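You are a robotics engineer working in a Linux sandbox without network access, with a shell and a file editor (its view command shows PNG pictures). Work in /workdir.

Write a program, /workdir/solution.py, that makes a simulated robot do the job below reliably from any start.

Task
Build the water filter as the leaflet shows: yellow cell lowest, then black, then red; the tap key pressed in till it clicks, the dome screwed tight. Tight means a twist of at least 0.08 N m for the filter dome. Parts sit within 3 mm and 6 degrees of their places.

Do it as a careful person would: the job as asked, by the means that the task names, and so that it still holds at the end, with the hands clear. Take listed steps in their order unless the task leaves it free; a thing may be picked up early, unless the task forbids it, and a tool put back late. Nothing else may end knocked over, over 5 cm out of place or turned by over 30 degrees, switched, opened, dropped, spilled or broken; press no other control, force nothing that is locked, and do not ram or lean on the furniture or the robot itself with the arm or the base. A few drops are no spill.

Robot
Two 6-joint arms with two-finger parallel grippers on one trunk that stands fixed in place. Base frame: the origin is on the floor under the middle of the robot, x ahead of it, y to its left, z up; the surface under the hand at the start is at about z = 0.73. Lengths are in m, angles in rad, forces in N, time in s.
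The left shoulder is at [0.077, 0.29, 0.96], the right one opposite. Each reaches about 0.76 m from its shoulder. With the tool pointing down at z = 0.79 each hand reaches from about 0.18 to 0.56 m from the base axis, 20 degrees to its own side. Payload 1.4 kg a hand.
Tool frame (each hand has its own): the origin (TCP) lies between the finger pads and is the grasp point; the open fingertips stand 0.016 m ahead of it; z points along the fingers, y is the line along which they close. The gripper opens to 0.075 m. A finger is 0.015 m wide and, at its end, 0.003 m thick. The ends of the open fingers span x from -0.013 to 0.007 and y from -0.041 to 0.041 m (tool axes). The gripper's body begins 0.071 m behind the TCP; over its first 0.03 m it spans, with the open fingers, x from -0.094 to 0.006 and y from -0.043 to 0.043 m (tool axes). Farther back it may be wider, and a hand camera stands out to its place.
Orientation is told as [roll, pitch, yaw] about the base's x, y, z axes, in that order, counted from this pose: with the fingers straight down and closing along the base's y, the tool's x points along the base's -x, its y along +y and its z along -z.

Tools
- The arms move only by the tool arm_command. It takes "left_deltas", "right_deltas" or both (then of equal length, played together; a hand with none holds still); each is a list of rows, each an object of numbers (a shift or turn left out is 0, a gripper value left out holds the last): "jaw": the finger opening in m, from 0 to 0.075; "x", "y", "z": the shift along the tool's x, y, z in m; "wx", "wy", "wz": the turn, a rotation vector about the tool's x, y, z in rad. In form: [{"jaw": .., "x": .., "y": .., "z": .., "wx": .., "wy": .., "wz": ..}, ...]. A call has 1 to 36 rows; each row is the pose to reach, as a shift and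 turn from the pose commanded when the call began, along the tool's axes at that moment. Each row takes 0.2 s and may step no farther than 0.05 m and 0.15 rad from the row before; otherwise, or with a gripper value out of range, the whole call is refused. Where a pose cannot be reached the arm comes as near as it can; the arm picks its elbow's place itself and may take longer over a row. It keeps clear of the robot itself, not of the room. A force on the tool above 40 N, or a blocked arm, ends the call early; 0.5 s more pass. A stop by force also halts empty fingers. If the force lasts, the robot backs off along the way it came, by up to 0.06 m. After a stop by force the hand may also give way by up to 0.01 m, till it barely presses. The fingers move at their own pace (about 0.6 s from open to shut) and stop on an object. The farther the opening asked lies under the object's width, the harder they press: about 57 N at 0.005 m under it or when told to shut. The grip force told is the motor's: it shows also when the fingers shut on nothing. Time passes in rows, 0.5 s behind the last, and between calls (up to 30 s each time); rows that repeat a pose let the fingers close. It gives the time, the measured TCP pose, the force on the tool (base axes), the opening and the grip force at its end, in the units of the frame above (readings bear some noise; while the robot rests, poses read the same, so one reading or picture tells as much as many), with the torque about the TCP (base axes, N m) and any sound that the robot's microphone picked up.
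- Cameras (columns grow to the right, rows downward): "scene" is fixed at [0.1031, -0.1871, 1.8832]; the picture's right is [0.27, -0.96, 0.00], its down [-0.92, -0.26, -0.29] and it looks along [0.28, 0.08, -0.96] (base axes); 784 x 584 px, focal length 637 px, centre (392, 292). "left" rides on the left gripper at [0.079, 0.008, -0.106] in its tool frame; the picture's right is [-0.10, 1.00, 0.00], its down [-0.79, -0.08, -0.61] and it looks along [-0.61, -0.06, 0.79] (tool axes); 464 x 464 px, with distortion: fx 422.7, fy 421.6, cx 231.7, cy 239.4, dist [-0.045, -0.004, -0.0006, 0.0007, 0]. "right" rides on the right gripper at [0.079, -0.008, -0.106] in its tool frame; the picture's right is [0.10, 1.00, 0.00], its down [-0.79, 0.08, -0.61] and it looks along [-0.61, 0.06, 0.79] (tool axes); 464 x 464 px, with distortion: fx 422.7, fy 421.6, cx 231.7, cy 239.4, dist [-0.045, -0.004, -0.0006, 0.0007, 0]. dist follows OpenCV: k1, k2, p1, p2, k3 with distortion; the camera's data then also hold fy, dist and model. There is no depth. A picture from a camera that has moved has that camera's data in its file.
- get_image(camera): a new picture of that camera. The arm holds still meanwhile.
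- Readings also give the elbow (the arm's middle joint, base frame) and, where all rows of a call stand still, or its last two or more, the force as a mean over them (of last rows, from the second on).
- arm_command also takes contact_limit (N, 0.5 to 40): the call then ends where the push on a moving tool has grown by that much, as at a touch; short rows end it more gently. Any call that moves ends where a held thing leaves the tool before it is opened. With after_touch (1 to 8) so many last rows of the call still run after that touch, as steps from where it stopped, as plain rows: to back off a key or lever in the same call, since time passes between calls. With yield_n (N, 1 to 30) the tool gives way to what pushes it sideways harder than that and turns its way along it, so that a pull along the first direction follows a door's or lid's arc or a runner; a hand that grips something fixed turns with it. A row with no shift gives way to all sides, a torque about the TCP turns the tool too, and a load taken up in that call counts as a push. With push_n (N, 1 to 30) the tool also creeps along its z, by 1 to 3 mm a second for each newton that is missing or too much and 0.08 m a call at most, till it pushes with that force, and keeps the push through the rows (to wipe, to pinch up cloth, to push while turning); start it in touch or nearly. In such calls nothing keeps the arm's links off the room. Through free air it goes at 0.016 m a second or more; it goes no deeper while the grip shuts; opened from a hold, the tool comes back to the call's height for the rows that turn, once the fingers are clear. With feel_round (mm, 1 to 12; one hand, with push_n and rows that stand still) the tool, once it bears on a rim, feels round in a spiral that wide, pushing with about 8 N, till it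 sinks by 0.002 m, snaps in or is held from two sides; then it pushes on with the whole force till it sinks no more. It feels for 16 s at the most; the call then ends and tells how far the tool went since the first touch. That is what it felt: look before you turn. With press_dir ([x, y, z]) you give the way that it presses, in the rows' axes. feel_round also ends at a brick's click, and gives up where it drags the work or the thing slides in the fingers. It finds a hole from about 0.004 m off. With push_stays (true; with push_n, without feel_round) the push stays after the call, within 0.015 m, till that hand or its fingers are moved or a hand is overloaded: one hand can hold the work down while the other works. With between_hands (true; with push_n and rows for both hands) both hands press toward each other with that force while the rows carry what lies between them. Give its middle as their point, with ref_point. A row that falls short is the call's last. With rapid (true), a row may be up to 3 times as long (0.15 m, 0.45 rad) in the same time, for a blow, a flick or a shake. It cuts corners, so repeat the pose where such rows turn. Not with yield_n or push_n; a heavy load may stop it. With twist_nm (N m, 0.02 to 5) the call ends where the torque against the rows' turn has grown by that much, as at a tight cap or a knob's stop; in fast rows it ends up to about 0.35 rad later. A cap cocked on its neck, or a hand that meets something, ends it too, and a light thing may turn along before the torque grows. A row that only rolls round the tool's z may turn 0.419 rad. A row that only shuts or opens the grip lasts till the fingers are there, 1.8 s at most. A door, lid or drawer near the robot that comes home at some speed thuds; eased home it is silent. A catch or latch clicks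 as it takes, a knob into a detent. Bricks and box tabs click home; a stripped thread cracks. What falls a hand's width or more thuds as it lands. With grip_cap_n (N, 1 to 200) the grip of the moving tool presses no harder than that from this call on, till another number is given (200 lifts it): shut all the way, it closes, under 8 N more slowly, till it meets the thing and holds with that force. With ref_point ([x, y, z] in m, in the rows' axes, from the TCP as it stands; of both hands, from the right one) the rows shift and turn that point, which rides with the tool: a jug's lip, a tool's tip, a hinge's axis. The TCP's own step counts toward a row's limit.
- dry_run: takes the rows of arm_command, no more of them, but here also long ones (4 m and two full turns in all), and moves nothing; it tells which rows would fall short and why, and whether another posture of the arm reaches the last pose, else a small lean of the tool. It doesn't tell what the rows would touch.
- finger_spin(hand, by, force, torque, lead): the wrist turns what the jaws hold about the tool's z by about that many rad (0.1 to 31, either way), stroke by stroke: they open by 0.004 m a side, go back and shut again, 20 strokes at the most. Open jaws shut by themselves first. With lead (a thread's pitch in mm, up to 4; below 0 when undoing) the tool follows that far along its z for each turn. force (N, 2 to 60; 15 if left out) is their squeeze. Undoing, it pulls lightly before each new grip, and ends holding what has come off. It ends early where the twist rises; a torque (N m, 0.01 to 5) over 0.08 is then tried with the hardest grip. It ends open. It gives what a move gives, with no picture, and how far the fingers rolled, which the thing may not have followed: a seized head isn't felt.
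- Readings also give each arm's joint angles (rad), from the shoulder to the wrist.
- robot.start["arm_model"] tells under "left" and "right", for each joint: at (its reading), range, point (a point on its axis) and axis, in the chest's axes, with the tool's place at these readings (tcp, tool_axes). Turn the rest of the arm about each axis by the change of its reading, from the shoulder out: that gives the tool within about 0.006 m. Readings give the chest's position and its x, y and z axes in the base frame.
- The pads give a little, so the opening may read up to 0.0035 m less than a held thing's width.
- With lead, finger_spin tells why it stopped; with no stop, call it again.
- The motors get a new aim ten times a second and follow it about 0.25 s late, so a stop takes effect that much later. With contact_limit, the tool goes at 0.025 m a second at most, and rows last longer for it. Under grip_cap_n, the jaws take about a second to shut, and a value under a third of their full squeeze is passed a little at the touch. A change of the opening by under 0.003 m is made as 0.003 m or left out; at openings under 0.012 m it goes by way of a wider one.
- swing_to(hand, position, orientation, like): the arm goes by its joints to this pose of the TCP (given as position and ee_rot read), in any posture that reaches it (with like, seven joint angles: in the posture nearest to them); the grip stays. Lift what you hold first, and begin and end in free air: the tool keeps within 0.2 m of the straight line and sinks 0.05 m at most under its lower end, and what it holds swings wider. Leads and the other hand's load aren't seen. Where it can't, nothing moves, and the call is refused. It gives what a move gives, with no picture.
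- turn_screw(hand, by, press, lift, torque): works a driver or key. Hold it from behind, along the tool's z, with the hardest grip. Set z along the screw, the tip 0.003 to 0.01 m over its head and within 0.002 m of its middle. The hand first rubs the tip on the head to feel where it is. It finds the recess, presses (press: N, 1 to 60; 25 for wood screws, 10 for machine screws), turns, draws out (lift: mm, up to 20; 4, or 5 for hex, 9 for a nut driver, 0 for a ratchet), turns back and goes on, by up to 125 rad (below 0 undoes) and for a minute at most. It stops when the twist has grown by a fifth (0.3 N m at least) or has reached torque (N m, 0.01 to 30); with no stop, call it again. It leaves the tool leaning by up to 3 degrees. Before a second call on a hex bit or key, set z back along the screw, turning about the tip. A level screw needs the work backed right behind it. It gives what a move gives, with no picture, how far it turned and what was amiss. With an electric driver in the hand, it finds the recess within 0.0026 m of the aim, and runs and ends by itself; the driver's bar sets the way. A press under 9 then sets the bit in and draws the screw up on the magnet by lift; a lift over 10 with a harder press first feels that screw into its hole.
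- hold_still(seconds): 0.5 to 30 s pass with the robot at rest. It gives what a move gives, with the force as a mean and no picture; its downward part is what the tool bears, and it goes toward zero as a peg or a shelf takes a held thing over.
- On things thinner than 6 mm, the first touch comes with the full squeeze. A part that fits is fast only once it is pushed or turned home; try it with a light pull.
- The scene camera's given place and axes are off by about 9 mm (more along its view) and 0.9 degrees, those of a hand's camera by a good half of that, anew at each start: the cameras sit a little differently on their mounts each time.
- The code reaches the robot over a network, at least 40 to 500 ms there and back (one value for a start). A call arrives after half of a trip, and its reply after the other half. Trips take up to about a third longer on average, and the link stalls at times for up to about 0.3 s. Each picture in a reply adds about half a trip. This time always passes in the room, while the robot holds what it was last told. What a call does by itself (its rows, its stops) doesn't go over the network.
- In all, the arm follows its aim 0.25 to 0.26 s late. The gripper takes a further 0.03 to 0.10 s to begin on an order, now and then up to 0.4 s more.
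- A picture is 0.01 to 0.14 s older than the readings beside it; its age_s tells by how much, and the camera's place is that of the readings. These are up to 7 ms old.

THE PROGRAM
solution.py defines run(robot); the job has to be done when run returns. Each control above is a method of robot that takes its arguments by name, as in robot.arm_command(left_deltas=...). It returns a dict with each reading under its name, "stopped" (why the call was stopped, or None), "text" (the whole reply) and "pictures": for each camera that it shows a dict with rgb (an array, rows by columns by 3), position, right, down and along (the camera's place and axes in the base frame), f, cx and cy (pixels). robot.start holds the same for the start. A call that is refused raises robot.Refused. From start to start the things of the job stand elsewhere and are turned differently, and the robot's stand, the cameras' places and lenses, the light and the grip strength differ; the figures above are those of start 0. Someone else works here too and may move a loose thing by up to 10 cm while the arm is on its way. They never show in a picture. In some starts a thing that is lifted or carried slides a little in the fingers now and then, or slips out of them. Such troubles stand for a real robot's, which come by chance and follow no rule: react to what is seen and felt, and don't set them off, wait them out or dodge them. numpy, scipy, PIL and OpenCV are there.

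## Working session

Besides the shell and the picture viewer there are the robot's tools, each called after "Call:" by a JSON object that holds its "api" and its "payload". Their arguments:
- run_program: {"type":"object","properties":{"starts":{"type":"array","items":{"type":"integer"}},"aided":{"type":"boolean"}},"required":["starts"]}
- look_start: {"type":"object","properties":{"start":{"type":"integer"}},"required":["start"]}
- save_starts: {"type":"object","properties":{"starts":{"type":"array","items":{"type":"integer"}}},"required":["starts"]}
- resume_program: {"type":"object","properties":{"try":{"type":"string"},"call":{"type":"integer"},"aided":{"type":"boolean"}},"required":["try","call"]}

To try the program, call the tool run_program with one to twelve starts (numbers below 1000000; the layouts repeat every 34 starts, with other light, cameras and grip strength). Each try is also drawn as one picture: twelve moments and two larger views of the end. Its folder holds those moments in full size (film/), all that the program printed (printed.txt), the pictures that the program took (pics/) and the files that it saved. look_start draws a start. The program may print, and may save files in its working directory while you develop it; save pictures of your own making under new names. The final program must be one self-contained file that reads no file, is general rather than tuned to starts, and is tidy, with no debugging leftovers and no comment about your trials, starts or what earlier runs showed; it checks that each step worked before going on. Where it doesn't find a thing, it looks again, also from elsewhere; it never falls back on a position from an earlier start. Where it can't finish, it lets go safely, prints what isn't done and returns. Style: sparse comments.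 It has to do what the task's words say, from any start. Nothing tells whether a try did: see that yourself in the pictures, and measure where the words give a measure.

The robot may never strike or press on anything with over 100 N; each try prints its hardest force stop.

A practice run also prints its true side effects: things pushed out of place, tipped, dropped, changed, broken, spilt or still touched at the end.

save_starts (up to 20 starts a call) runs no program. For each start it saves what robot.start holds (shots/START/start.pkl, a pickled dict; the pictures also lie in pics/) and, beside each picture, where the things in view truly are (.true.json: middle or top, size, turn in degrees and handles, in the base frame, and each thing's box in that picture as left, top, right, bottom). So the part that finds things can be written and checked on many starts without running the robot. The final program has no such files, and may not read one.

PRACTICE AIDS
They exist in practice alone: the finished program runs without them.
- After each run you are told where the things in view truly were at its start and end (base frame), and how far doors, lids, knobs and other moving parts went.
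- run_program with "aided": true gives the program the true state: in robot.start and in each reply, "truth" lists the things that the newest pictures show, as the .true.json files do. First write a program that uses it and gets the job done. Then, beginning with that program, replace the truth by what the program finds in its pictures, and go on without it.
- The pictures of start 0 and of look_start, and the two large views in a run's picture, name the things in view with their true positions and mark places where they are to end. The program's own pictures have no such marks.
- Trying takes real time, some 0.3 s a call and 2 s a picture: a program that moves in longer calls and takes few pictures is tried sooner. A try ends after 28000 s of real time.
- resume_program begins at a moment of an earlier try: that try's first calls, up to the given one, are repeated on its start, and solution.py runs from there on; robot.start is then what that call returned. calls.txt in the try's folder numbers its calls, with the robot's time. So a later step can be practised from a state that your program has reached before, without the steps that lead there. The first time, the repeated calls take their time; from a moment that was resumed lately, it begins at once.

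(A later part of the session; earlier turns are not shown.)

```bash
cd /workdir; cat dev/p1.py dev/p2.py
```

```text
"""Builds the water filter from its loose parts with two arms, guided by the cameras.

The arms' readings are off by millimetres and degrees, so the program calibrates both arms
against the parts it sees, and measures each held part and its seat again before joining them.
Lengths are in metres and poses are 4x4 matrices; the tables of shapes are in millimetres.
"""
import contextlib
import copy
import itertools
import math

import cv2
import numpy as np
from scipy.sparse.csgraph import dijkstra
from scipy.spatial.distance import cdist
from scipy.spatial.transform import Rotation

MM = 1e-3
X, Y, Z = np.eye(3)
BOARD, TABLE = 0.742, 0.730
FINGERS_DOWN = np.diag([-1.0, 1.0, -1.0])
WIDE = 0.075


class Failed(Exception):
    """A step did not work."""


class Unreachable(Failed):
    """A pose is out of an arm's reach."""

    def __init__(self):
        super().__init__("a pose was out of reach")


class Dropped(Failed):
    """A part slipped out of the fingers."""

    def __init__(self, name, place):
        super().__init__(f"the {name} slipped out of the fingers")
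        self.place = place


# ---------------------------------------------------------------- poses

def norm(v):
    return np.linalg.norm(v, axis=-1)


def unit(v):
    return v / (norm(v)[..., None] + 1e-12)


def skew(v):
    return np.array([[0, -v[2], v[1]], [v[2], 0, -v[0]], [-v[1], v[0], 0]])


def turn(w):
    return cv2.Rodrigues(np.asarray(w, float))[0]


def turn_of(R):
    return Rotation.from_matrix(R).as_rotvec()


def turn_onto(a, b):
    """The least turn that takes the direction a to the direction b."""
    axis = np.cross(a, b)
    return turn(unit(axis if norm(axis) > 1e-9 else np.cross(a, X + 0.3 * Y)) * math.atan2(norm(axis), a @ b))


def pose(p=(0, 0, 0), R=np.eye(3)):
    T = np.eye(4)
    T[:3, :3], T[:3, 3] = R, p
    return T


def inverse(T):
    return pose(-T[:3, :3].T @ T[:3, 3], T[:3, :3].T)


def apply(T, points):
    return points @ T[:3, :3].T + T[:3, 3]


def shifted(T, shift):
    return pose(T[:3, 3] + shift, T[:3, :3])


def nudged(T, d):
    return pose(T[:3, 3] + d[:3], turn(d[3:]) @ T[:3, :3])


def gap(A, B):
    """The shift and turn that take pose B to pose A."""
    return np.r_[A[:3, 3] - B[:3, 3], turn_of(A[:3, :3] @ B[:3, :3].T)]


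def lever(r):
    """Carries a small shift and turn over to a point that lies r farther on."""
    L = np.eye(6)
    L[:3, 3:] = -skew(r)
    return L


def both(R):
    return np.kron(np.eye(2), R)


def aim(yaw, pitch):
    """A tool orientation with the fingers leaning by pitch from straight down towards yaw."""
    return turn(Z * yaw) @ turn(-Y * pitch) @ FINGERS_DOWN


def righted(T):
    return pose(T[:3, 3], turn_onto(T[:3, 2], Z) @ T[:3, :3])


def tilt_of(T):
    return math.acos(np.clip(T[2, 2], -1, 1))


# ---------------------------------------------------------------- the arm as it truly is

class Linkage:
    """One arm's kinematics, with the errors between its readings and its true pose."""

    NEUTRAL = np.array([0, 0, math.pi / 2, math.pi / 2, math.pi / 2, 0])
    LOW = np.array([-2.58, -1.53, 0.33, -1.53, 0.04, -2.05])
    HIGH = np.array([3.0, 2.05, 3.05, 1.53, 3.1, 2.05])
    FLEX = np.array([0, 0.8, 0.1, 8.9, 19.8, 0]) * 1e-3
    LASH = np.array([-2.3, -0.3, 0, -0.1, -0.9, -0.5]) * 1e-3
    # joint offsets, shift and tilt of the shoulder, shift and turn of the camera, extra flex
    USUAL = np.r_[-4, -2, 0, -10, -15, 0, 0, 0, 0, 0, -12, 0, np.zeros(12)] * 1e-3
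    SPREAD = np.r_[7, 13, 10, 38, 24, 30, 8, 4, 4, 4, 8, 3, 4.5, 4.5, 4.5, 8, 8, 8,
                   0.01, 0.3, 0.3, 2, 4, 0.01] * 1e-3

    def __init__(self, side):
        self.side = side
        s = self.sign = 1 if side == "left" else -1
        self.axes = np.array([-s * Z, Y, Y, Y, s * X, s * Z])
        self.pivots = np.array([[0.06, 0, 0.919], [0.08, 0, 0.96], [0.08, 0, 1.224], [0.325, 0, 1.284],
                                [0.3645, 0, 1.21], [0.325, 0, 1.1746]]) + 0.3 * s * Y
        self.rest = pose([0.281, 0.3 * s, 1.0437], FINGERS_DOWN)
        self.twists = np.zeros((6, 4, 4))
        for twist, axis, pivot in zip(self.twists, self.axes, self.pivots):
            twist[:3, :3], twist[:3, 3] = skew(axis), -np.cross(axis, pivot)
        self.camera_rest = pose([0.0792, 0.0077 * s, -0.1073],
                                turn(Z * s * 0.0977) @ turn(-Y * 0.659) @ turn(Z * math.pi / 2))
        self.errors = self.USUAL.copy()

    def links(self, q):
        angle = (q - self.NEUTRAL)[..., None, None]
        T = np.eye(4) + np.sin(angle) * self.twists + (1 - np.cos(angle)) * (self.twists @ self.twists)
        for i in range(1, 6):
            T[..., i, :, :] = T[..., i - 1, :, :] @ T[..., i, :, :]
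        return T

    def joint_lines(self, links):
        R = links[..., :3, :3]
        return (R @ self.pivots[..., None])[..., 0] + links[..., :3, 3], (R @ self.axes[..., None])[..., 0]

    def nominal(self, q):
        return self.links(q)[..., 5, :, :] @ self.rest

    def weight(self, q):
        """The torques that the links' weight puts on the joints."""
        links = self.links(q)
        P, A = self.joint_lines(links)
        hand = apply(links[5] @ self.rest, np.array([[-0.044, 0, -0.1562], [-0.039, 0, -0.0912]]))
        centres = np.vstack([(P[1] + P[2]) / 2, (P[2] + P[3]) / 2, P[4], hand])
        borne = np.triu(np.ones((6, 6)))[:, 1:] * [1.3, 0.9, 0.45, 0.4, 0.6] * 9.81
        moment = borne @ centres - borne.sum(1)[:, None] * P
        return A[:, 1] * moment[:, 0] - A[:, 0] * moment[:, 1]

    def slip(self, weight, way):
        return self.errors[:6] + (self.FLEX + self.errors[18:]) * weight + self.LASH * way

    def shoulder(self):
        R = turn(self.errors[9:12])
        return pose(self.errors[6:9] + self.pivots[0] - R @ self.pivots[0], R)

    def mount(self):
        return nudged(self.camera_rest, self.errors[12:18])

    def tool(self, q, way=0):
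        return self.shoulder() @ self.nominal(q + self.slip(self.weight(q), way))

    def camera(self, q, way, weight):
        """The camera's true pose and how each of the errors moves it."""
        links = self.shoulder() @ self.links(q + self.slip(weight, way))
        P, A = self.joint_lines(links)
        tool = links[5] @ self.rest
        T = tool @ self.mount()
        joints = np.vstack([np.cross(A, T[:3, 3] - P).T, A.T])
        return T, np.hstack([joints, lever(T[:3, 3] - P[0]), both(tool[:3, :3]), joints * weight])

    def solve_nominal(self, T):
        x, z = T[:3, 0], T[:3, 2]
        wrist = T[:3, 3] - 0.1663 * z - 0.044 * x - [0.06, 0.3 * self.sign, 0.96]
        azimuth = math.atan2(wrist[1], wrist[0])
        c, s = math.cos(azimuth), math.sin(azimuth)
        lean = math.atan2(c * z[0] + s * z[1], -z[2])
        out = math.hypot(wrist[0], wrist[1]) - 0.02 - 0.074 * math.sin(lean)
        up = wrist[2] + 0.074 * math.cos(lean)
        upper, fore = 0.264, math.hypot(0.245, 0.06)
        bend = (out * out + up * up - upper * upper - fore * fore) / (2 * upper * fore)
        if abs(bend) >= 1:
            return None
        bend = math.acos(bend)
        q2 = math.atan2(out, up) - math.atan2(fore * math.sin(bend), upper + fore * math.cos(bend))
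        q3 = bend + math.atan2(0.06, 0.245)
        q5 = math.pi / 2 + self.sign * math.asin(np.clip(c * z[1] - s * z[0], -1, 1))
        ahead = np.array([c * math.cos(lean), s * math.cos(lean), math.sin(lean)])
        q6 = math.atan2(-ahead @ T[:3, 1], -ahead @ x) * self.sign
        return np.array([-self.sign * azimuth, q2, q3, math.pi - lean - q2 - q3, q5, q6])

    def solve(self, T, margin=0.03):
        """The readings at which the tool truly has the pose T, or None if it is out of reach."""
        q = self.solve_nominal(inverse(self.shoulder()) @ T)
        if q is None:
            return None
        q = q - self.slip(self.weight(q - self.errors[:6]), 0)
        return q if self.leeway(q) > margin else None

    def leeway(self, q):
        return min((q - self.LOW).min(), (self.HIGH - q).min())


# ---------------------------------------------------------------- shapes

COLOURS = ("white", "glass", "blue", "yellow", "red", "black")


class Shape:
    """A part as upright tubes (colour, inner and outer radius, bottom, top, x, y) and its visible edges.

    rims are circles (radius, height, x), sides are cones (radius and height of both ends, x)
    whose outline shows, lines are chains of corners, and cap is a rounded top (radius, base, height).
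    """

    def __init__(self, tubes, rims=(), sides=(), lines=(), cap=()):
        def table(rows, width):
            return np.array([list(row) + [0] * (width - len(row)) for row in rows], float).reshape(-1, width) * MM

        self.colours = np.array([COLOURS.index(tube[0]) for tube in tubes], int)
        self.tubes = table([tube[1:] for tube in tubes], 6)
        self.opaque = self.tubes[self.colours != COLOURS.index("glass")]
        self.rims, self.sides, self.cap = table(rims, 3), table(sides, 5), np.array(cap) * MM
        self.lines = [(a, b) for chain in lines for a, b in itertools.pairwise(np.array(chain) * MM)]
        self.hull = np.array([[x + r * math.cos(a), y + r * math.sin(a), z] for _, r, low, high, x, y in self.tubes
                              for z in (low, high) for a in np.linspace(0, 2 * math.pi, 16 if r < 0.04 else 32, False)])
        self.hull = self.hull.reshape(-1, 3)
        self.corners = self.hull[np.unique(np.round(self.hull / 0.012), axis=0, return_index=True)[1]]
        self.height = self.tubes[:, 3].max(initial=0)
        self.radius = norm(self.hull[:, :2]).max(initial=0)
        self.girth = self.tubes[:, 1].max(initial=0)
        self.middle = Z * self.height / 2

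    def edges(self, eye, spacing):
        """Points on the edges seen from eye, and the edges' directions there."""
        points, ways = [], []

        def line(a, b):
            n = int(np.clip(norm(np.cross(b - a, unit(a - eye))) / spacing, 1, 30))
            points.append(a + (b - a) * (np.arange(n)[:, None] + 0.5) / n)
            ways.append(np.tile(unit(b - a), (n, 1)))

        for r, z, x in self.rims:
            n = int(np.clip(2 * math.pi * r / spacing, 12, 110))
            c = np.exp(2j * math.pi * np.arange(n) / n)
            points.append(np.c_[x + r * c.real, r * c.imag, np.full(n, z)])
            ways.append(np.c_[-c.imag, c.real, np.zeros(n)])
        for r0, z0, r1, z1, x in self.sides:
            level = complex(eye[0] - x, eye[1])
            cos = (r0 + (r1 - r0) * (eye[2] - z0) / (z1 - z0)) / (abs(level) + 1e-9)
            for sign in (-1, 1) if abs(cos) < 0.97 else ():
                c = level / abs(level) * complex(cos, sign * math.sqrt(1 - cos * cos))
                line(np.array([x + r0 * c.real, r0 * c.imag, z0]), np.array([x + r1 * c.real, r1 * c.imag, z1]))
        for a, b in self.lines:
            line(a, b)
        if len(self.cap):
            r, z, h = self.cap
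            scale = np.array([r, r, h])
            e = (eye - Z * z) / scale
            c = np.exp(2j * math.pi * np.linspace(0, 1, int(np.clip(2 * math.pi * r / spacing, 12, 110)), False))
            u, v = turn_onto(Z, unit(e))[:, :2].T
            circle = e / (e @ e) + math.sqrt(max(1 - 1 / (e @ e), 0)) * (np.outer(c.real, u) + np.outer(c.imag, v))
            points.append((circle * scale + Z * z)[circle[:, 2] > 0])
            ways.append(unit(np.cross(e, circle) * scale)[circle[:, 2] > 0])
        return np.vstack(points), np.vstack(ways)

    def distance(self, points):
        inner, outer, low, high, x, y = self.tubes.T
        r = np.hypot(points[..., :1] - x, points[..., 1:2] - y)
        across = np.maximum(r - outer, np.where(inner > 0, inner - r, -1))
        along = np.maximum(points[..., 2:] - high, low - points[..., 2:])
        return np.where((across > 0) & (along > 0), np.hypot(across, along), np.maximum(across, along)).min(-1)


def entries(tubes, eye, rays, shrink=0.0):
    """At which multiple of each ray it first enters each tube; infinite for a miss."""
    inner, outer, low, high, x, y = tubes.T
    dx, dy, dz = rays.T[..., None] + 1e-12
    flat = dx * dx + dy * dy
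    nearest = ((x - eye[0]) * dx + (y - eye[1]) * dy) / flat
    passing = (x - eye[0]) ** 2 + (y - eye[1]) ** 2 - nearest * nearest * flat
    within = np.sqrt(np.maximum((outer - shrink) ** 2 - passing, 0) / flat)
    hollow = np.sqrt(np.maximum(np.where(inner > 0, inner + shrink, 0) ** 2 - passing, 0) / flat)
    a, b = (low + shrink - eye[2]) / dz, (high - shrink - eye[2]) / dz
    first = np.maximum(np.maximum(np.minimum(a, b), nearest - within), 0)
    first = np.where(abs(first - nearest) < hollow, nearest + hollow, first)
    return np.where(first < np.minimum(np.maximum(a, b), nearest + within), first, np.inf)


def unhidden(points, eye, screens):
    """Which points show from eye past the screens, which are pairs of a shape and its pose."""
    ok = np.ones(len(points), bool)
    for shape, T in screens:
        ok &= entries(shape.opaque, (eye - T[:3, 3]) @ T[:3, :3], (points - eye) @ T[:3, :3], 0.3 * MM).min(1) > 1
    return ok


def cell(colour):
    return Shape([(colour, 0, 15, 0, 20), (colour, 0, 16.5, 1.5, 18.5)],
                 [(16.5, 1.25), (16.5, 18.5), (14.75, 19.9)], [(16.45, 2, 16.45, 18)])


def paddle(x):
    half = [(12.7, 20.2), (15.05, 35.8), (14.1, 38.6), (11.25, 39.8)]
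    return [(x, -y, z) for y, z in half] + [(x, y, z) for y, z in half[::-1]]


CELLS = ("yellow", "black", "red")
SHAPES = {
    "tank": Shape(
        [("white", 0, 74, 0, 18), ("white", 0, 70, 18, 22), ("glass", 66.5, 70, 22, 125),
         ("white", 7.05, 12.1, 36, 57.5, -100), ("white", 0, 7, 36, 50, -82), ("white", 0, 7, 36, 50, -73)],
        [(74.2, 0.5), (74.2, 18), (70, 22), (28.1, 25.5), (70, 125), (66.5, 124.6),
         (7.05, 57.4, -100), (12.1, 57.7, -100), (12.1, 36.3, -100)],
        [(70, 25, 70, 122), (12.1, 38, 12.1, 55, -100)]),
    "key": Shape(
        [("blue", 0, 6.6, 0, 16), ("blue", 0, 10.5, 16, 20), ("blue", 0, 4, 30, 39, 0, -10.8),
         ("blue", 0, 4, 30, 39, 0, 10.8)] + [("blue", 0, 4, 20, 40, 0, y) for y in (-8, -4, 0, 4, 8)],
        [(6.5, 0.5), (10.4, 16.05), (10.4, 20.1)], [(6.85, 1, 6.85, 15)], [paddle(-3.8), paddle(3.8)]),
    "case": Shape(
        [("white", 0, 27.3, 0, 21), ("white", 0, 7, 21, 47)],
        [(27.2, 20.7), (27.35, 1.3), (7.1, 45.9)], [(7, 23, 7, 44), (27.3, 3, 27.3, 19)]),
    "deck": Shape(
        [("white", 21, 66, 0, 8), ("white", 21, 75.2, 8, 12.8), ("white", 71.1, 75.2, 8, 20.5),
         ("white", 21, 25, 8, 26.5)],
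        [(75.2, 20.7), (71.1, 19), (75.2, 8), (71.2, 12.8), (25, 12.9), (21, 26.1), (25, 26.4)]),
    "sleeve": Shape(
        [("white", 17.3, 24.6, 52.4, 65), ("glass", 17.3, 20.6, 0, 52.4)],
        [(24.5, 64.9), (24.5, 52.4), (17.2, 63.7), (20.75, 2.8)], [(20.45, 4, 20.45, 50), (24.5, 54, 24.5, 64)]),
    **{colour: cell(colour) for colour in CELLS},
    "dome": Shape(
        [("blue", 0, 29, 0, 20.7), ("white", 0, 29, 20.7, 38), ("white", 0, 26.3, 38, 46),
< truncated lines 359-396 >
..._init__(self, T, edges=0.0, colour=0.0, shown=0.0, evidence=None, doubt=None):
        self.pose, self.edges, self.colour, self.shown = T, edges, colour, shown
        self.evidence, self.doubt = evidence, doubt
        self.quality = (edges + colour) / 2


class Shot:
    """A picture prepared for finding shapes in it, taken by a camera with the pose self.camera."""

    PAD, BINS = 170, 8

    def __init__(self, picture, camera):
        self.camera = camera
        self.focal = np.array([picture["f"], picture.get("fy", picture["f"])])
        self.centre = np.array([picture["cx"], picture["cy"]])
        self.dist = picture.get("dist", np.zeros(5))
        rgb = cv2.GaussianBlur(picture["rgb"].astype(np.float32), (0, 0), 0.8)
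        self.size = np.array(rgb.shape[1::-1])
        self.masked = np.zeros(rgb.shape[:2], np.uint8)
        self.screens = []
        light = cv2.GaussianBlur(rgb.mean(2), (0, 0), 2)[..., None] + 12
        mixed = rgb @ np.array([[0.33, 0.33, 0.33], [0.9, 0, -0.9], [-0.45, 0.9, -0.45]], np.float32).T
        self.slope = [cv2.Sobel(mixed, -1, 1 - i, i) / 8 / light for i in (0, 1)]
        self.tones = np.log(cv2.GaussianBlur(rgb, (0, 0), 0.6) + 3)
        r, g, b = np.moveaxis(self.tones, 2, 0)
        warm, level = r - b, g - np.percentile(g, 80)
        plain = ramp(warm, -0.65, -0.4) * ramp(r - g, 0.6, 0.4)
        self.colours = np.array([
            plain * ramp(warm - 0.15 * level, 0.42, 0.22) * ramp(level, -1.0, -0.6),
            plain * ramp(warm, 0.4, 0.15) * ramp(level, -1.3, -0.9),
            ramp(warm, -0.3, -0.6),
            ramp(g - b, 0.42, 0.65) * ramp(r - g, 0.5, 0.35),
            ramp(r - g, 0.45, 0.7),
            plain * ramp(warm, 0.55, 0.25) * ramp(level, -0.35, -0.75)])
        self.cache = {}

    def pixels(self, points):
        local = (points - self.camera[:3, 3]) @ self.camera[:3, :3]
        x, y = np.moveaxis(local[..., :2] / np.maximum(local[..., 2:], 0.005), -1, 0)
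        k1, k2, p1, p2 = self.dist[:4]
        r2 = np.minimum(x * x + y * y, 2)
        radial = 1 + k1 * r2 + k2 * r2 * r2
        bent = [x * radial + 2 * p1 * x * y + p2 * (r2 + 2 * x * x), y * radial + p1 * (r2 + 2 * y * y) + 2 * p2 * x * y]
        return np.stack(bent, -1) * self.focal + self.centre

    def depth(self, points):
        return (points - self.camera[:3, 3]) @ self.camera[:3, 2]

    def in_picture(self, pixels, border=3):
        return ((pixels > border) & (pixels < self.size - 1 - border)).all(-1)

    def unmasked(self, pixels):
        ok = self.in_picture(pixels)
        ok[ok] = self.masked[pixels[ok, 1].astype(int), pixels[ok, 0].astype(int)] == 0
        return ok

    def mask(self, points, margin):
        outline = cv2.convexHull(np.clip(self.pixels(points), -3000, 3000).astype(np.int32))
        cv2.fillConvexPoly(self.masked, outline, 1)
        cv2.polylines(self.masked, [outline], True, 1, 2 * margin)
        self.cache.clear()

    def mask_balls(self, centres, radii):
        for pixel, depth, radius in zip(self.pixels(centres), self.depth(centres), radii):
            if depth > radius and self.in_picture(pixel, -300):
                cv2.circle(self.masked, pixel.astype(int).tolist(), int(radius * self.focal[0] / depth) + 2, 1, -1)
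        self.cache.clear()

    def mask_fingers(self, tool, opening, own=True):
        for piece in (FINGER_TIP, FINGER_ROOT):
            for corners in on_fingers(piece, opening):
                self.mask(apply(tool, corners * MM), 4)
        if own:
            self.mask(apply(tool, RACK), 4)

    def mask_edges(self, shape, T):
        _, pixels, _, ok = self.outline(shape, T)
        for pixel in pixels[ok & self.in_picture(pixels)]:
            cv2.circle(self.masked, pixel.round().astype(int).tolist(), 3, 1, -1)
        self.cache.clear()

    def unscreened(self, points, own):
        """Which points no other part hides."""
        return (self.depth(points) > 0.02) & unhidden(points, self.camera[:3, 3], [s for s in self.screens if s[0] is not own])

    def outline(self, shape, T):
        """The shape's edge points that should show, with their pixels and the edges' normals."""
        eye = (self.camera[:3, 3] - T[:3, 3]) @ T[:3, :3]
        spacing = norm(eye - shape.middle) / self.focal[0] * (3 if self.focal[0] > 500 else 5)
        points, ways = shape.edges(eye, spacing)
        free = entries(shape.opaque, eye, points - eye, 0.7 * MM).min(1, initial=np.inf) > 1
        points, ways = apply(T, points[free]), ways[free] @ T[:3, :3].T
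        pixels = self.pixels(points)
        along = unit(self.pixels(points + 1e-4 * ways) - pixels)
        return points, pixels, np.c_[-along[:, 1], along[:, 0]], self.unscreened(points, shape)

    def in_view(self, shape, T):
        """The share of the shape's edges that should show."""
        _, pixels, _, ok = self.outline(shape, T)
        return (ok & self.unmasked(pixels)).mean()

    def patches(self, shape, T):
        """Pixels on and just around the shape, the colour to look at there, and its weight for or against."""
        eye = (self.camera[:3, 3] - T[:3, 3]) @ T[:3, :3]
        ahead = unit(shape.middle - eye)
        across = turn_onto(Z, ahead)[:, :2]
        flat = ((shape.hull - eye) @ across) / np.maximum((shape.hull - eye) @ ahead, 0.02)[:, None]
        low, high, n = flat.min(0), flat.max(0), 22
        grid = np.stack(np.meshgrid(*np.linspace(low - 0.12 * (high - low), high + 0.12 * (high - low), n).T), -1)
        rays = ahead + grid.reshape(-1, 2) @ across.T
        hits = entries(shape.tubes, eye, rays)
        hit = np.isfinite(hits.min(1))
        colour = np.where(hit, shape.colours[(hits + (shape.colours == COLOURS.index("glass"))).argmin(1)], -1)
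        points = apply(T, eye + rays * np.where(hit, hits.min(1), norm(shape.middle - eye))[:, None])
        pixels, colours, weights = [], [], []
        at, ok = self.pixels(points), self.unscreened(points, shape)
        for c in np.unique(colour[hit]):
            inside = colour == c
            near = cv2.dilate(inside.reshape(n, n).astype(np.uint8), np.ones((5, 5))).ravel() > 0
            around = near & ~hit if c < 2 else near & ~inside
            for chosen, weight in ((inside, 1.0), (around, -0.5 if c < 2 else -1.0)):
                pixels.append(at[chosen & ok])
                colours.append(np.full((chosen & ok).sum(), c))
                weights.append(np.full((chosen & ok).sum(), weight * (0.5 if c == 1 else 1) / max(chosen.sum(), 4)))
        weights = np.concatenate(weights)
        return np.vstack(pixels), np.concatenate(colours), weights / (abs(weights).sum() + 1e-9)

    def maps(self, slack):
        """For each edge direction and colour, how much speaks for it within slack pixels."""
        if slack not in self.cache:
            gx, gy = self.slope
            xx, yy, xy = (gx * gx).sum(2), (gy * gy).sum(2), (gx * gy).sum(2)
            strength, angle = np.sqrt(xx + yy), np.arctan2(2 * xy, xx - yy)
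            kernel = cv2.getStructuringElement(cv2.MORPH_ELLIPSE, (2 * slack - 1,) * 2)
            edges = np.array([
                cv2.GaussianBlur(cv2.dilate(ramp(strength * ramp(np.cos(angle - 2 * math.pi * i / self.BINS), 0.2, 0.85),
                                                 0.012, 0.05), kernel), (0, 0), 0.5 * slack)
                for i in range(self.BINS)])
            edges = edges - 0.5 * np.roll(edges, self.BINS // 2, 0) - 0.25
            colours = [cv2.GaussianBlur(c, (0, 0), 0.6 * slack) - 0.5 for c in self.colours]
            stack = np.concatenate([edges, colours]) * (self.masked == 0)
            self.cache[slack] = np.pad(stack.astype(np.float32), [(0, 0)] + [(self.PAD, self.PAD)] * 2)
        return self.cache[slack]

    def slide(self, shape, T, reach, slack):
        """The best shift of the shape's image within reach pixels, and its score."""
        _, pixels, normals, ok = self.outline(shape, T)
        bins = np.round(np.arctan2(normals[ok, 1], normals[ok, 0]) * self.BINS / math.pi).astype(int) % self.BINS
        pixels, weights = pixels[ok], np.full(len(bins), 1 / max(len(ok), 1))
        if len(shape.tubes):
            at, colours, votes = self.patches(shape, T)
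            pixels, bins, weights = np.vstack([pixels, at]), np.r_[bins, colours + self.BINS], np.r_[weights, votes]
        step = max(1, round(0.7 * slack))
        reach = math.ceil(min(reach, 76) / step) * step
        shifts = np.arange(-reach, reach + 1, step)
        maps, total = self.maps(slack), np.zeros((len(shifts),) * 2, np.float32)
        ok = self.in_picture(pixels, -80)
        for (u, v), c, w in zip(np.round(pixels[ok]).astype(int) + self.PAD, bins[ok], weights[ok].astype(np.float32)):
            total += w * maps[c, v - reach:v + reach + 1:step, u - reach:u + reach + 1:step]
        row, column = np.unravel_index(total.argmax(), total.shape)
        return np.array([shifts[column], shifts[row]]), total[row, column]

    def sensitivity(self, points, normals, origin):
        """How far each point's image moves along its normal for a small shift and turn about origin."""
        local = (points - self.camera[:3, 3]) @ self.camera[:3, :3]
        g = np.c_[normals, -(normals * local[:, :2]).sum(1) / local[:, 2]] * self.focal[0] / local[:, 2:]
        g = g @ self.camera[:3, :3].T
        return np.c_[g, np.cross(points - origin, g)]

    def image_doubt(self, shape, T, doubt):
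        J = self.sensitivity(np.tile(apply(T, shape.middle), (2, 1)), np.eye(2), T[:3, 3])
        return J, J @ doubt @ J.T + 0.01 * np.eye(2)

    def moved_by(self, shape, T, shift, doubt):
        """The likeliest pose at which the shape's image lies shifted by so many pixels."""
        goal = self.pixels(apply(T, shape.middle)) + shift
        for _ in range(3):
            J, spread = self.image_doubt(shape, T, doubt)
            T = nudged(T, doubt @ J.T @ np.linalg.solve(spread, goal - self.pixels(apply(T, shape.middle))))
        return T

    def nearest_edges(self, pixels, normals, reach):
        """For each point, how far along its normal the likeliest edge lies, and how distinct it is."""
        offsets = np.arange(-reach - 1, reach + 1.1, 0.5)
        gx, gy = (sample(s, pixels[:, None] + offsets[:, None] * normals[:, None]) for s in self.slope)
        nx, ny = normals.T[..., None, None]
        edge = np.maximum(norm(gx * nx + gy * ny) - norm(gx * ny - gy * nx), 0)
        peaks = (edge[:, 1:-1] >= edge[:, :-2]) & (edge[:, 1:-1] > edge[:, 2:])
        appeal = peaks * np.sqrt(edge[:, 1:-1]) * np.exp(-0.7 * (offsets[1:-1] / reach) ** 2)
        i, j = np.arange(len(pixels)), appeal.argmax(1) + 1
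        a, b, c = edge[i, j - 1], edge[i, j], edge[i, j + 1]
        fine = np.clip(0.25 * (a - c) / (a - 2 * b + c - 1e-9), -0.25, 0.25)
        return offsets[j] + fine, ramp(b, 0.008, 0.04) * (appeal.max(1) > 0)

    def polish(self, shape, T, expected, doubt, reaches=(3, 2, 2)):
        """Fits the shape's edges, beginning at the pose T."""
        prior = np.linalg.inv(doubt + 1e-10 * np.eye(6))
        for reach in reaches:
            points, pixels, normals, ok = self.outline(shape, T)
            ok &= self.unmasked(pixels)
            if ok.sum() < 10:
                return Match(T)
            miss, distinct = self.nearest_edges(pixels[ok], normals[ok], reach)
            J = self.sensitivity(points[ok], normals[ok], T[:3, 3])
            step, astray = np.zeros(6), gap(T, expected)
            for scale in (reach, reach / 2, reach / 3, max(reach / 4, 0.5)):
                w = distinct / (1 + ((miss - J @ step) / scale) ** 2) * min(6, 300 / ok.sum())
                H = J.T @ (J * w[:, None])
                step = np.linalg.solve(H + prior, J.T @ (w * miss) - prior @ astray)
            T, miss = nudged(T, step), miss - J @ step
        edges = colour = (distinct * ramp(abs(miss), 1.8, 0.8)).mean()
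        if len(shape.tubes):
            at, colours, votes = self.patches(shape, T)
            seen = self.unmasked(at)
            found = self.colours[colours[seen], at[seen, 1].round().astype(int), at[seen, 0].round().astype(int)]
            colour = votes[seen] @ found / (votes[seen].clip(0).sum() + 1e-3)
        evidence = np.linalg.qr(np.c_[J, -miss] * np.sqrt(w)[:, None], mode="r")[:6]
        return Match(T, edges, colour, ok.mean(), evidence, np.linalg.inv(H + prior))

    def changes(self, before, shape):
        """The places that have taken on one of the shape's colours since an earlier shot of the same camera."""
        change = self.tones - before.tones
        changed = (abs(change - np.median(change, (0, 1))).max(2) > 0.2) & (self.masked + before.masked == 0)
        heat, places = cv2.GaussianBlur(changed * self.colours[shape.colours].max(0), (0, 0), 5), []
        while heat.max() > 0.12 and len(places) < 12:
            pixel = cv2.minMaxLoc(heat)[3]
            cv2.circle(heat, pixel, 40, 0, -1)
            ray = self.camera[:3, :3] @ np.r_[(pixel - self.centre) / self.focal, 1]
            places.append(self.camera[:3, 3] + ray * (BOARD + 0.02 - self.camera[2, 3]) / ray[2])
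        return places

    def shows(self, colour, pixel, reach, size):
        (u0, v0), (u1, v1) = np.maximum([pixel - reach - size, pixel + reach + size], 0).astype(int)
        return self.colours[colour, v0:v1, u0:u1].sum() > 0.2 * size * size

    def find(self, shape, guesses, doubt, keep=3, allowed=lambda T, leniency: True):
        """The best fit of the shape near any of the guessed poses, each as uncertain as doubt."""
        tried = []
        for T in guesses:
            middle = apply(T, shape.middle)
            if self.depth(middle) < 0.05:
                continue
            size = max(shape.radius, 0.01) * self.focal[0] / self.depth(middle)
            reach = 3 * math.sqrt(np.linalg.eigvalsh(self.image_doubt(shape, T, doubt)[1])[1]) + 2
            if not self.in_picture(self.pixels(middle), -min(reach + size / 2, 110)):
                continue
            if len(set(shape.colours)) == 1 and not self.shows(shape.colours[0], self.pixels(middle), reach, size):
                continue
            slack = 1 if size < 25 or self.focal[0] > 500 or reach < 6 else 2 if size < 50 or reach < 15 else 4
            tried.append((*self.slide(shape, T, reach, slack), slack, T))
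        matches = [Match(None)]
        for shift, _, slack, expected in sorted(tried, key=lambda t: -t[1]):
            T = self.moved_by(shape, expected, shift, doubt)
            if not allowed(T, 0.012):
                continue
            T = self.moved_by(shape, T, self.slide(shape, T, 3 * slack, slack)[0], doubt)
            match = self.polish(shape, T, expected, doubt, (2 * slack + 1, slack + 2, 3, 2, 2))
            matches.append(match if allowed(match.pose, 0.007) else Match(None))
            if len(matches) > keep:
                break
        return max(matches, key=lambda m: m.quality * min(1, 0.4 + m.shown))
```

```bash
cd /workdir; sed -n 125,172p dev/p2.py; cat dev/p3.py
```

```text
    "sleeve": Shape(
        [("white", 17.3, 24.6, 52.4, 65), ("glass", 17.3, 20.6, 0, 52.4)],
        [(24.5, 64.9), (24.5, 52.4), (17.2, 63.7), (20.75, 2.8)], [(20.45, 4, 20.45, 50), (24.5, 54, 24.5, 64)]),
    **{colour: cell(colour) for colour in CELLS},
    "dome": Shape(
        [("blue", 0, 29, 0, 20.7), ("white", 0, 29, 20.7, 38), ("white", 0, 26.3, 38, 46),
         ("white", 0, 19, 46, 53.5), ("white", 0, 10, 53.5, 57.6)],
        [(29, 0.3), (29.15, 21.3)], [(29, 2, 29, 21), (28.4, 24, 28.2, 36)], cap=(28.2, 37.2, 22)),
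    "ring": Shape(
        [("glass", 66.5, 70, 0, 85), ("blue", 69.9, 70.3, 68, 77.7)],
        [(69.8, 0), (66.6, 0.1), (70, 84.6), (66.7, 84.8), (70.2, 68), (70.2, 77.7)], [(70, 2, 70, 65)]),
    "lid": Shape(
        [("white", 0, 66, 0, 8), ("white", 0, 73.5, 8, 11.5), ("white", 0, 48, 11.5, 15), ("white", 0, 22, 15, 18.5),
         ("blue", 0, 11.3, 18.5, 28), ("blue", 0, 12.5, 28, 36), ("blue", 0, 10.5, 36, 39)],
        [(73.5, 11.5), (73.4, 7.5), (10.8, 18.5), (12.9, 35.6), (10, 38.7)], [(10.9, 20, 12.5, 34)]),
}
FINGER_OUTLINE = np.array([(-48.9, 2.2, -33.4), (-15.8, 0.1, 3.8), (-5.1, 0.2, 16.3), (5.5, 0.1, 16),
                           (6.2, 2.9, 15.6), (6.1, 7.7, -11.3), (6.9, 24.3, -53)])
FINGER_TIP = [*FINGER_OUTLINE[1:6], (6, 0, -11), (-29, 1, -11), (-24, 7, -11)]
FINGER_ROOT = [(6, 0, -11), (6, 7.7, -11), (-29, 1, -11), (-24, 7, -11), (7, 24.3, -53), (7, 24, -71), (7, 2, -71),
               (-80, 3, -68), (-70, 22, -68)]
RACK = np.array([(10, y, z) for y in (-70, 70) for z in (-67, -90)]) * MM


def on_fingers(corners, opening):
    """Corners of one finger, in millimetres from its pad, on both fingers in the tool's frame."""
    return [(np.array(corners) + Y * opening / MM / 2) * [1, side, 1] for side in (-1, 1)]


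# ---------------------------------------------------------------- pictures

def ramp(value, nothing, full):
    return np.clip((value - nothing) / (full - nothing), 0, 1)


def sample(image, pixels):
    pixels = pixels.astype(np.float32)
    return cv2.remap(image, pixels[..., 0], pixels[..., 1], cv2.INTER_LINEAR)


class Match:
    """Where a shape was found in a picture, how well it fits, and what that says about its pose."""

    def __init__(self, T, edges=0.0, colour=0.0, shown=0.0, evidence=None, doubt=None):
        self.pose, self.edges, self.colour, self.shown = T, edges, colour, shown
        self.evidence, self.doubt = evidence, doubt
        self.quality = (edges + colour) / 2


# ---------------------------------------------------------------- what is where

def doubt_of(across, up, tilt, spin):
    return np.diag(np.array([across, across, up, tilt, tilt, spin]) ** 2)


STANDING = doubt_of(0.02, 0.0002, 0.002, 0.001)
ANYHOW = doubt_of(0.02, 0.005, 0.2, 0.2)
LYING_KEY = turn(Y * 1.885)
LEDGES = {"tank": (22, 120), "deck": (12.8, 15), "ring": (0, 80), "lid": (13, 13)}  # for a small part, for a wide one


def resting(shape, spot, R=np.eye(3), floor=BOARD):
    """The pose of a part turned by R that has its middle over spot and rests on the floor."""
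    p = np.r_[spot[:2], 0] - R @ shape.middle
    return pose([p[0], p[1], floor - (shape.hull @ R[2]).min()], R)


class Thing:
    """A part for as long as it stays at one place; with a base, that place is expected relative to the base."""

    def __init__(self, name, T, doubt, base=None):
        self.name, self.shape, self.base = name, SHAPES[name], base
        self.pose, self.assumed = T, inverse(base.pose) @ T if base else T
        self.spread = self.doubt = doubt
        self.close_looks = 0

    @property
    def middle(self):
        return apply(self.pose, self.shape.middle)


class View:
    """The posture at which a picture was taken, and what was found in it."""

    def __init__(self, arm=None, q=None, way=None):
        self.arm, self.q, self.way = arm, q, way
        self.weight = arm.weight(q) if arm else None
        self.sightings = []


class World:
    """Estimates the places of the parts together with the errors of both arms and of the scene camera."""

    JOINT_NOISE = np.array([0.7, 0.7, 0.7, 1.2, 1.2, 1.2]) * 1e-3
    SCENE_SPREAD = np.array([0.01, 0.01, 0.015, 0.016, 0.016, 0.016])
    FIT_NOISE = np.array([0.2 * MM] * 3 + [0.003] * 3)

    def __init__(self, arms, scene):
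        self.arms, self.scene, self.scene_errors = arms, scene, np.zeros(6)
        self.things, self.views, self.slots = {}, [], {}
        self.middle, self.middle_known = np.array([0.43, 0.0]), False
        self.adjust()

    def camera(self, view):
        """A view's camera pose, the unknowns it depends on, how it does, and its own noise."""
        if view.arm is None:
            return nudged(self.scene, self.scene_errors), self.slots["scene"], np.eye(6), np.zeros((6, 6))
        T, J = view.arm.camera(view.q, view.way, view.weight)
        return T, self.slots[view.arm], J, J[:, :6] * self.JOINT_NOISE

    def note(self, view, camera, thing, match):
        """Records a match; thing is None for the hand's own fingers."""
        E = np.c_[match.evidence[:, :6] @ both(camera[:3, :3]), match.evidence[:, 6]]
        view.sightings.append((thing, inverse(camera) @ match.pose, E))
        if view not in self.views:
            self.views.append(view)
            del self.views[24:-40]

    def add_view(self, view, H, b):
        camera, slot, J, noise = self.camera(view)
        rows = np.zeros((len(view.sightings), 6, len(b) + 1))
        shared, own = np.zeros((len(rows) * 6, 6)), np.eye(len(rows) * 6)
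        for k, (thing, relative, E) in enumerate(view.sightings):
            T = thing.pose if thing else camera @ inverse(view.arm.mount())
            rows[k, :, -1] = r = E[:, :6] @ gap(inverse(camera) @ T, relative) + E[:, 6]
            by_thing = E[:, :6] @ both(camera[:3, :3].T)
            by_camera = -by_thing @ lever(T[:3, 3] - camera[:3, 3])
            block = slice(6 * k, 6 * k + 6)
            if thing:
                rows[k][:, self.slots[thing]] = by_thing
                rows[k][:, slot] = by_camera @ J
                shared[block] = by_camera @ noise
            else:
                rows[k][:, slot[12:18]] = by_camera @ J[:, 12:18]
            by_size = by_thing[:, :3] @ (T[:3, 3] - camera[:3, 3]) * (0.001 + 0.1 * MM / thing.shape.girth if thing else 0)
            alone = np.eye(6) + (by_thing * self.FIT_NOISE ** 2) @ by_thing.T + np.outer(by_size, by_size)
            surprise = r @ np.linalg.solve(alone + shared[block] @ shared[block].T, r)
            own[block, block] = alone * (1 + surprise / 8) * (1 if thing else 4)
        rows = np.linalg.solve(np.linalg.cholesky(own + shared @ shared.T), rows.reshape(len(own), -1))
        used = np.flatnonzero(rows[:, :-1].any(0))
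        H[np.ix_(used, used)] += rows[:, used].T @ rows[:, used]
        b[used] += rows[:, used].T @ rows[:, -1]

    def add_expectation(self, thing, H, b):
        slot, J, expected = self.slots[thing], np.eye(6), thing.assumed
        if thing.base:
            expected = thing.base.pose @ expected
            slot, J = np.r_[slot, self.slots[thing.base]], np.c_[J, -lever((expected - thing.base.pose)[:3, 3])]
        firmness = J.T @ np.linalg.inv(thing.spread)
        H[np.ix_(slot, slot)] += firmness @ J
        b[slot] += firmness @ gap(thing.pose, expected)

    def adjust(self, rounds=6):
        things = [thing for view in self.views for thing, _, _ in view.sightings if thing]
        things += [thing for thing in self.things.values() if thing.base]
        things = list(dict.fromkeys(things + [thing.base for thing in things if thing.base]))
        sizes = [len(arm.errors) for arm in self.arms] + [6] * (1 + len(things))
        ends = np.cumsum(sizes)
        self.slots = {key: np.arange(end - size, end)
                      for key, size, end in zip([*self.arms, "scene", *things], sizes, ends)}
        for _ in range(rounds):
            H, b = np.zeros((ends[-1], ends[-1])), np.zeros(ends[-1])
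            priors = [(arm.SPREAD, arm.errors - arm.USUAL) for arm in self.arms] + [(self.SCENE_SPREAD, self.scene_errors)]
            for slot, (spread, astray) in zip(self.slots.values(), priors):
                H[slot, slot], b[slot] = 1 / spread ** 2, astray / spread ** 2
            for thing in things:
                self.add_expectation(thing, H, b)
            for view in self.views:
                self.add_view(view, H, b)
            self.doubt = np.linalg.inv(H)
            step = -self.doubt @ b
            for arm in self.arms:
                arm.errors = arm.errors + step[self.slots[arm]]
            self.scene_errors = self.scene_errors + step[self.slots["scene"]]
            for thing in things:
                slot = self.slots[thing]
                thing.pose, thing.doubt = nudged(thing.pose, step[slot]), self.doubt[np.ix_(slot, slot)]
            if step @ H @ step < 0.3:
                break

    def seeming_doubt(self, view, T, thing=None):
        """How uncertain a pose is as seen from a view: by the camera's errors and by the thing's own."""
        camera, slot, J, noise = self.camera(view)
        L = -lever(T[:3, 3] - camera[:3, 3])
        J, extra = L @ J, L @ noise @ noise.T @ L.T + np.diag(self.FIT_NOISE ** 2)
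        if thing in self.slots:
            J, slot = np.c_[J, np.eye(6)], np.r_[slot, self.slots[thing]]
        elif thing:
            extra = extra + thing.doubt
        return J @ self.doubt[np.ix_(slot, slot)] @ J.T + extra

    def finger_sightings(self, arm):
        return sum(thing is None for view in self.views if view.arm is arm for thing, _, _ in view.sightings)

    def see_fingers(self, shot, view, opening):
        mount = view.arm.mount()
        tool = shot.camera @ inverse(mount)
        slot = self.slots[view.arm][12:18]
        L = both(tool[:3, :3]) @ lever(-mount[:3, 3])
        doubt = L @ self.doubt[np.ix_(slot, slot)] @ L.T + np.diag(self.FIT_NOISE ** 2) * 4
        depths = (-2, -1, 0, 1, 2) if doubt[:3, :3].trace() > (3 * MM) ** 2 else (0,)
        match = shot.find(Shape([], lines=on_fingers(FINGER_OUTLINE, opening)),
                          [shifted(tool, shot.camera[:3, 2] * 4 * MM * d) for d in depths], doubt)
        if match.edges > 0.45:
            self.note(view, shot.camera, None, match)
            self.adjust()
            shot.camera = self.camera(view)[0]
        return match

    def screen(self, shot):
        shot.screens = [(thing.shape, thing.pose) for thing in self.things.values()]

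    def recognise(self, shot, view, thing):
        """Looks for a known thing where it is expected."""
        doubt = self.seeming_doubt(view, thing.pose, thing) * 2
        match = shot.find(thing.shape, [thing.pose], doubt)
        if convincing(match):
            self.note(view, shot.camera, thing, match)
            thing.close_looks += view.arm is not None
            return match
        return None

    def recognise_all(self, shot, view, skip=()):
        """Refines the camera's pose and the things' places by all that the picture shows."""
        matches = {}
        self.screen(shot)
        for thing in sorted(self.things.values(), key=lambda t: -t.shape.girth):
            if thing.name not in skip and (match := self.recognise(shot, view, thing)):
                matches[thing.name] = match
                moved = norm(shot.pixels(apply(match.pose, thing.shape.middle)) - shot.pixels(thing.middle))
                if moved > 4 or view.arm and thing.name in ("tank", "deck"):
                    self.refresh(shot, view)
        self.refresh(shot, view)
        return matches

    def refresh(self, shot, view):
        self.adjust()
        shot.camera = self.camera(view)[0]
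        self.screen(shot)

    def spots(self, near=None, within=0.0):
        """Places at which to look for a part: all over the work top, or around a point."""
        grid = np.array(list(itertools.product(np.arange(0.19, 0.82, 0.06), np.arange(-0.6, 0.62, 0.06))))
        if near is not None:
            grid = grid - grid[len(grid) // 2] + near[:2]
            grid = grid[norm(grid - near[:2]) < within + 0.03]
        return [np.r_[spot, self.floor(spot)] for spot in grid if self.on_top(spot)]

    def on_top(self, spot):
        ahead, aside = spot[:2] - self.middle
        return not self.middle_known or -0.26 < ahead < 0.28 and -0.56 < aside < 0.49

    def floor(self, spot):
        ahead, aside = spot[:2] - self.middle
        return TABLE if self.middle_known and (abs(ahead + 0.02) > 0.19 or abs(aside) > 0.44) else BOARD

    def ledges(self, name, near):
        """Places on and in the wide parts around a point onto which a part may have fallen."""
        return [apply(thing.pose, 0.035 * way + Z * LEDGES[thing.name][name in LEDGES] * MM)
                for thing in self.things.values() for way in (X, Y, -X, -Y)
                if thing.name in LEDGES and norm((thing.middle - near)[:2]) < 0.18]

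    def vacant(self, name, T):
        """Whether a part with the pose T stands beside all the others."""
        middle = apply(T, SHAPES[name].middle)
        return all(norm((middle - other.middle)[:2]) > SHAPES[name].girth + other.shape.girth - 0.008
                   for other in self.things.values() if other.name != name)

    def possible(self, name, T, leniency):
        """Whether a part can have the pose T without sinking into the floor or another part, or posing as one."""
        shape = SHAPES[name]
        points, middle = apply(T, np.vstack([shape.hull, shape.middle])), apply(T, shape.middle)
        return points[:, 2].min() > self.floor(middle) - leniency and all(
            norm((middle - other.middle)[:2]) > 0.01 and other.shape.distance(apply(inverse(other.pose), points)).min() > -leniency
            for other in self.things.values() if other.name != name and norm(middle - other.middle) < 0.2)

    def seek(self, shot, view, name, spots, anyhow=False):
        """The best match for a part on one of the spots, lying as it usually does or anyhow."""
        shape = SHAPES[name]
        ahead = shot.camera[:3, 3] + shot.camera[:3, 2] * min(1, 1.3 * (shot.camera[2, 3] - BOARD))
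        doubt = self.seeming_doubt(view, pose(ahead)) + (ANYHOW if anyhow else usual_spread(name))
        guesses = [resting(shape, spot, R, spot[2]) for R in attitudes(name, anyhow) for spot in spots]
        if anyhow:
            return shot.find(shape, guesses, doubt, 30, lambda T, leniency: self.possible(name, T, leniency))
        return shot.find(shape, guesses, doubt, 6, lambda T, _: self.vacant(name, T))

    def search(self, shot, view, name, place):
        """The best match for a part around a place, and whether it lies otherwise than usual."""
        self.screen(shot)
        spots = self.spots(place, 0.08)
        usual = self.seek(shot, view, name, spots)
        if plain(usual) and usual.edges > 0.75:
            return usual, False
        for other in self.things.values():
            if other.name != name:
                shot.mask_edges(other.shape, other.pose)
        odd = self.seek(shot, view, name, spots + self.ledges(name, place), anyhow=True)
        return (odd, True) if odd.quality > usual.quality + 0.08 or not convincing(usual) else (usual, False)

    def adopt(self, shot, view, name, match, anyhow=False):
        T = match.pose if anyhow else settled(name, match.pose, self.floor(match.pose[:3, 3]))
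        thing = self.things[name] = Thing(name, T, ANYHOW if anyhow else usual_spread(name))
        self.note(view, shot.camera, thing, match)
        self.refresh(shot, view)
        if name == "tank" and not self.middle_known:
            self.middle, self.middle_known = thing.pose[:2, 3].copy(), True

    def discover(self, shot, view):
        """Finds the missing parts that the picture shows plainly, the plainest first."""
        self.screen(shot)
        matches = {name: self.seek(shot, view, name, self.spots()) for name in SHAPES if name not in self.things}
        for name in sorted(matches, key=lambda n: -matches[n].quality - SHAPES[n].girth):
            if plain(matches[name]) and plain(match := self.seek(shot, view, name, self.spots())):
                self.adopt(shot, view, name, match)


def usual_spread(name):
    return STANDING + doubt_of(0, 0, 0, {"key": 0.2, "tank": 0.05}.get(name, 0))


def attitudes(name, anyhow):
    """Orientations in which to look for a part."""
    if not anyhow or name == "tank":
        return [turn(Z * a * math.pi / 8) @ LYING_KEY for a in range(16)] if name == "key" else [np.eye(3)]
    return [turn(Z * yaw) @ turn(Y * tilt) @ turn(Z * roll)
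            for tilt in np.arange(5 if name in CELLS else 9) * math.pi / 8
            for yaw in np.linspace(0, 2 * math.pi, max(1, round(16 * math.sin(tilt))), False)
            for roll in np.linspace(0, math.pi, 6 if name == "key" else 1, False)]


def settled(name, T, floor=BOARD):
    """The pose in which a part usually rests that is nearest to T."""
    R = turn(Z * math.atan2(T[1, 2], T[0, 2])) @ LYING_KEY if name == "key" else righted(T)[:3, :3]
    return resting(SHAPES[name], apply(T, SHAPES[name].middle), R, floor)


def convincing(match):
    return match.shown > 0.25 and match.edges > 0.5 and match.colour > 0.16 and match.quality > 0.45


def plain(match):
    return match.shown > 0.5 and match.edges > 0.58 and match.colour > 0.2 and match.quality > 0.52
```

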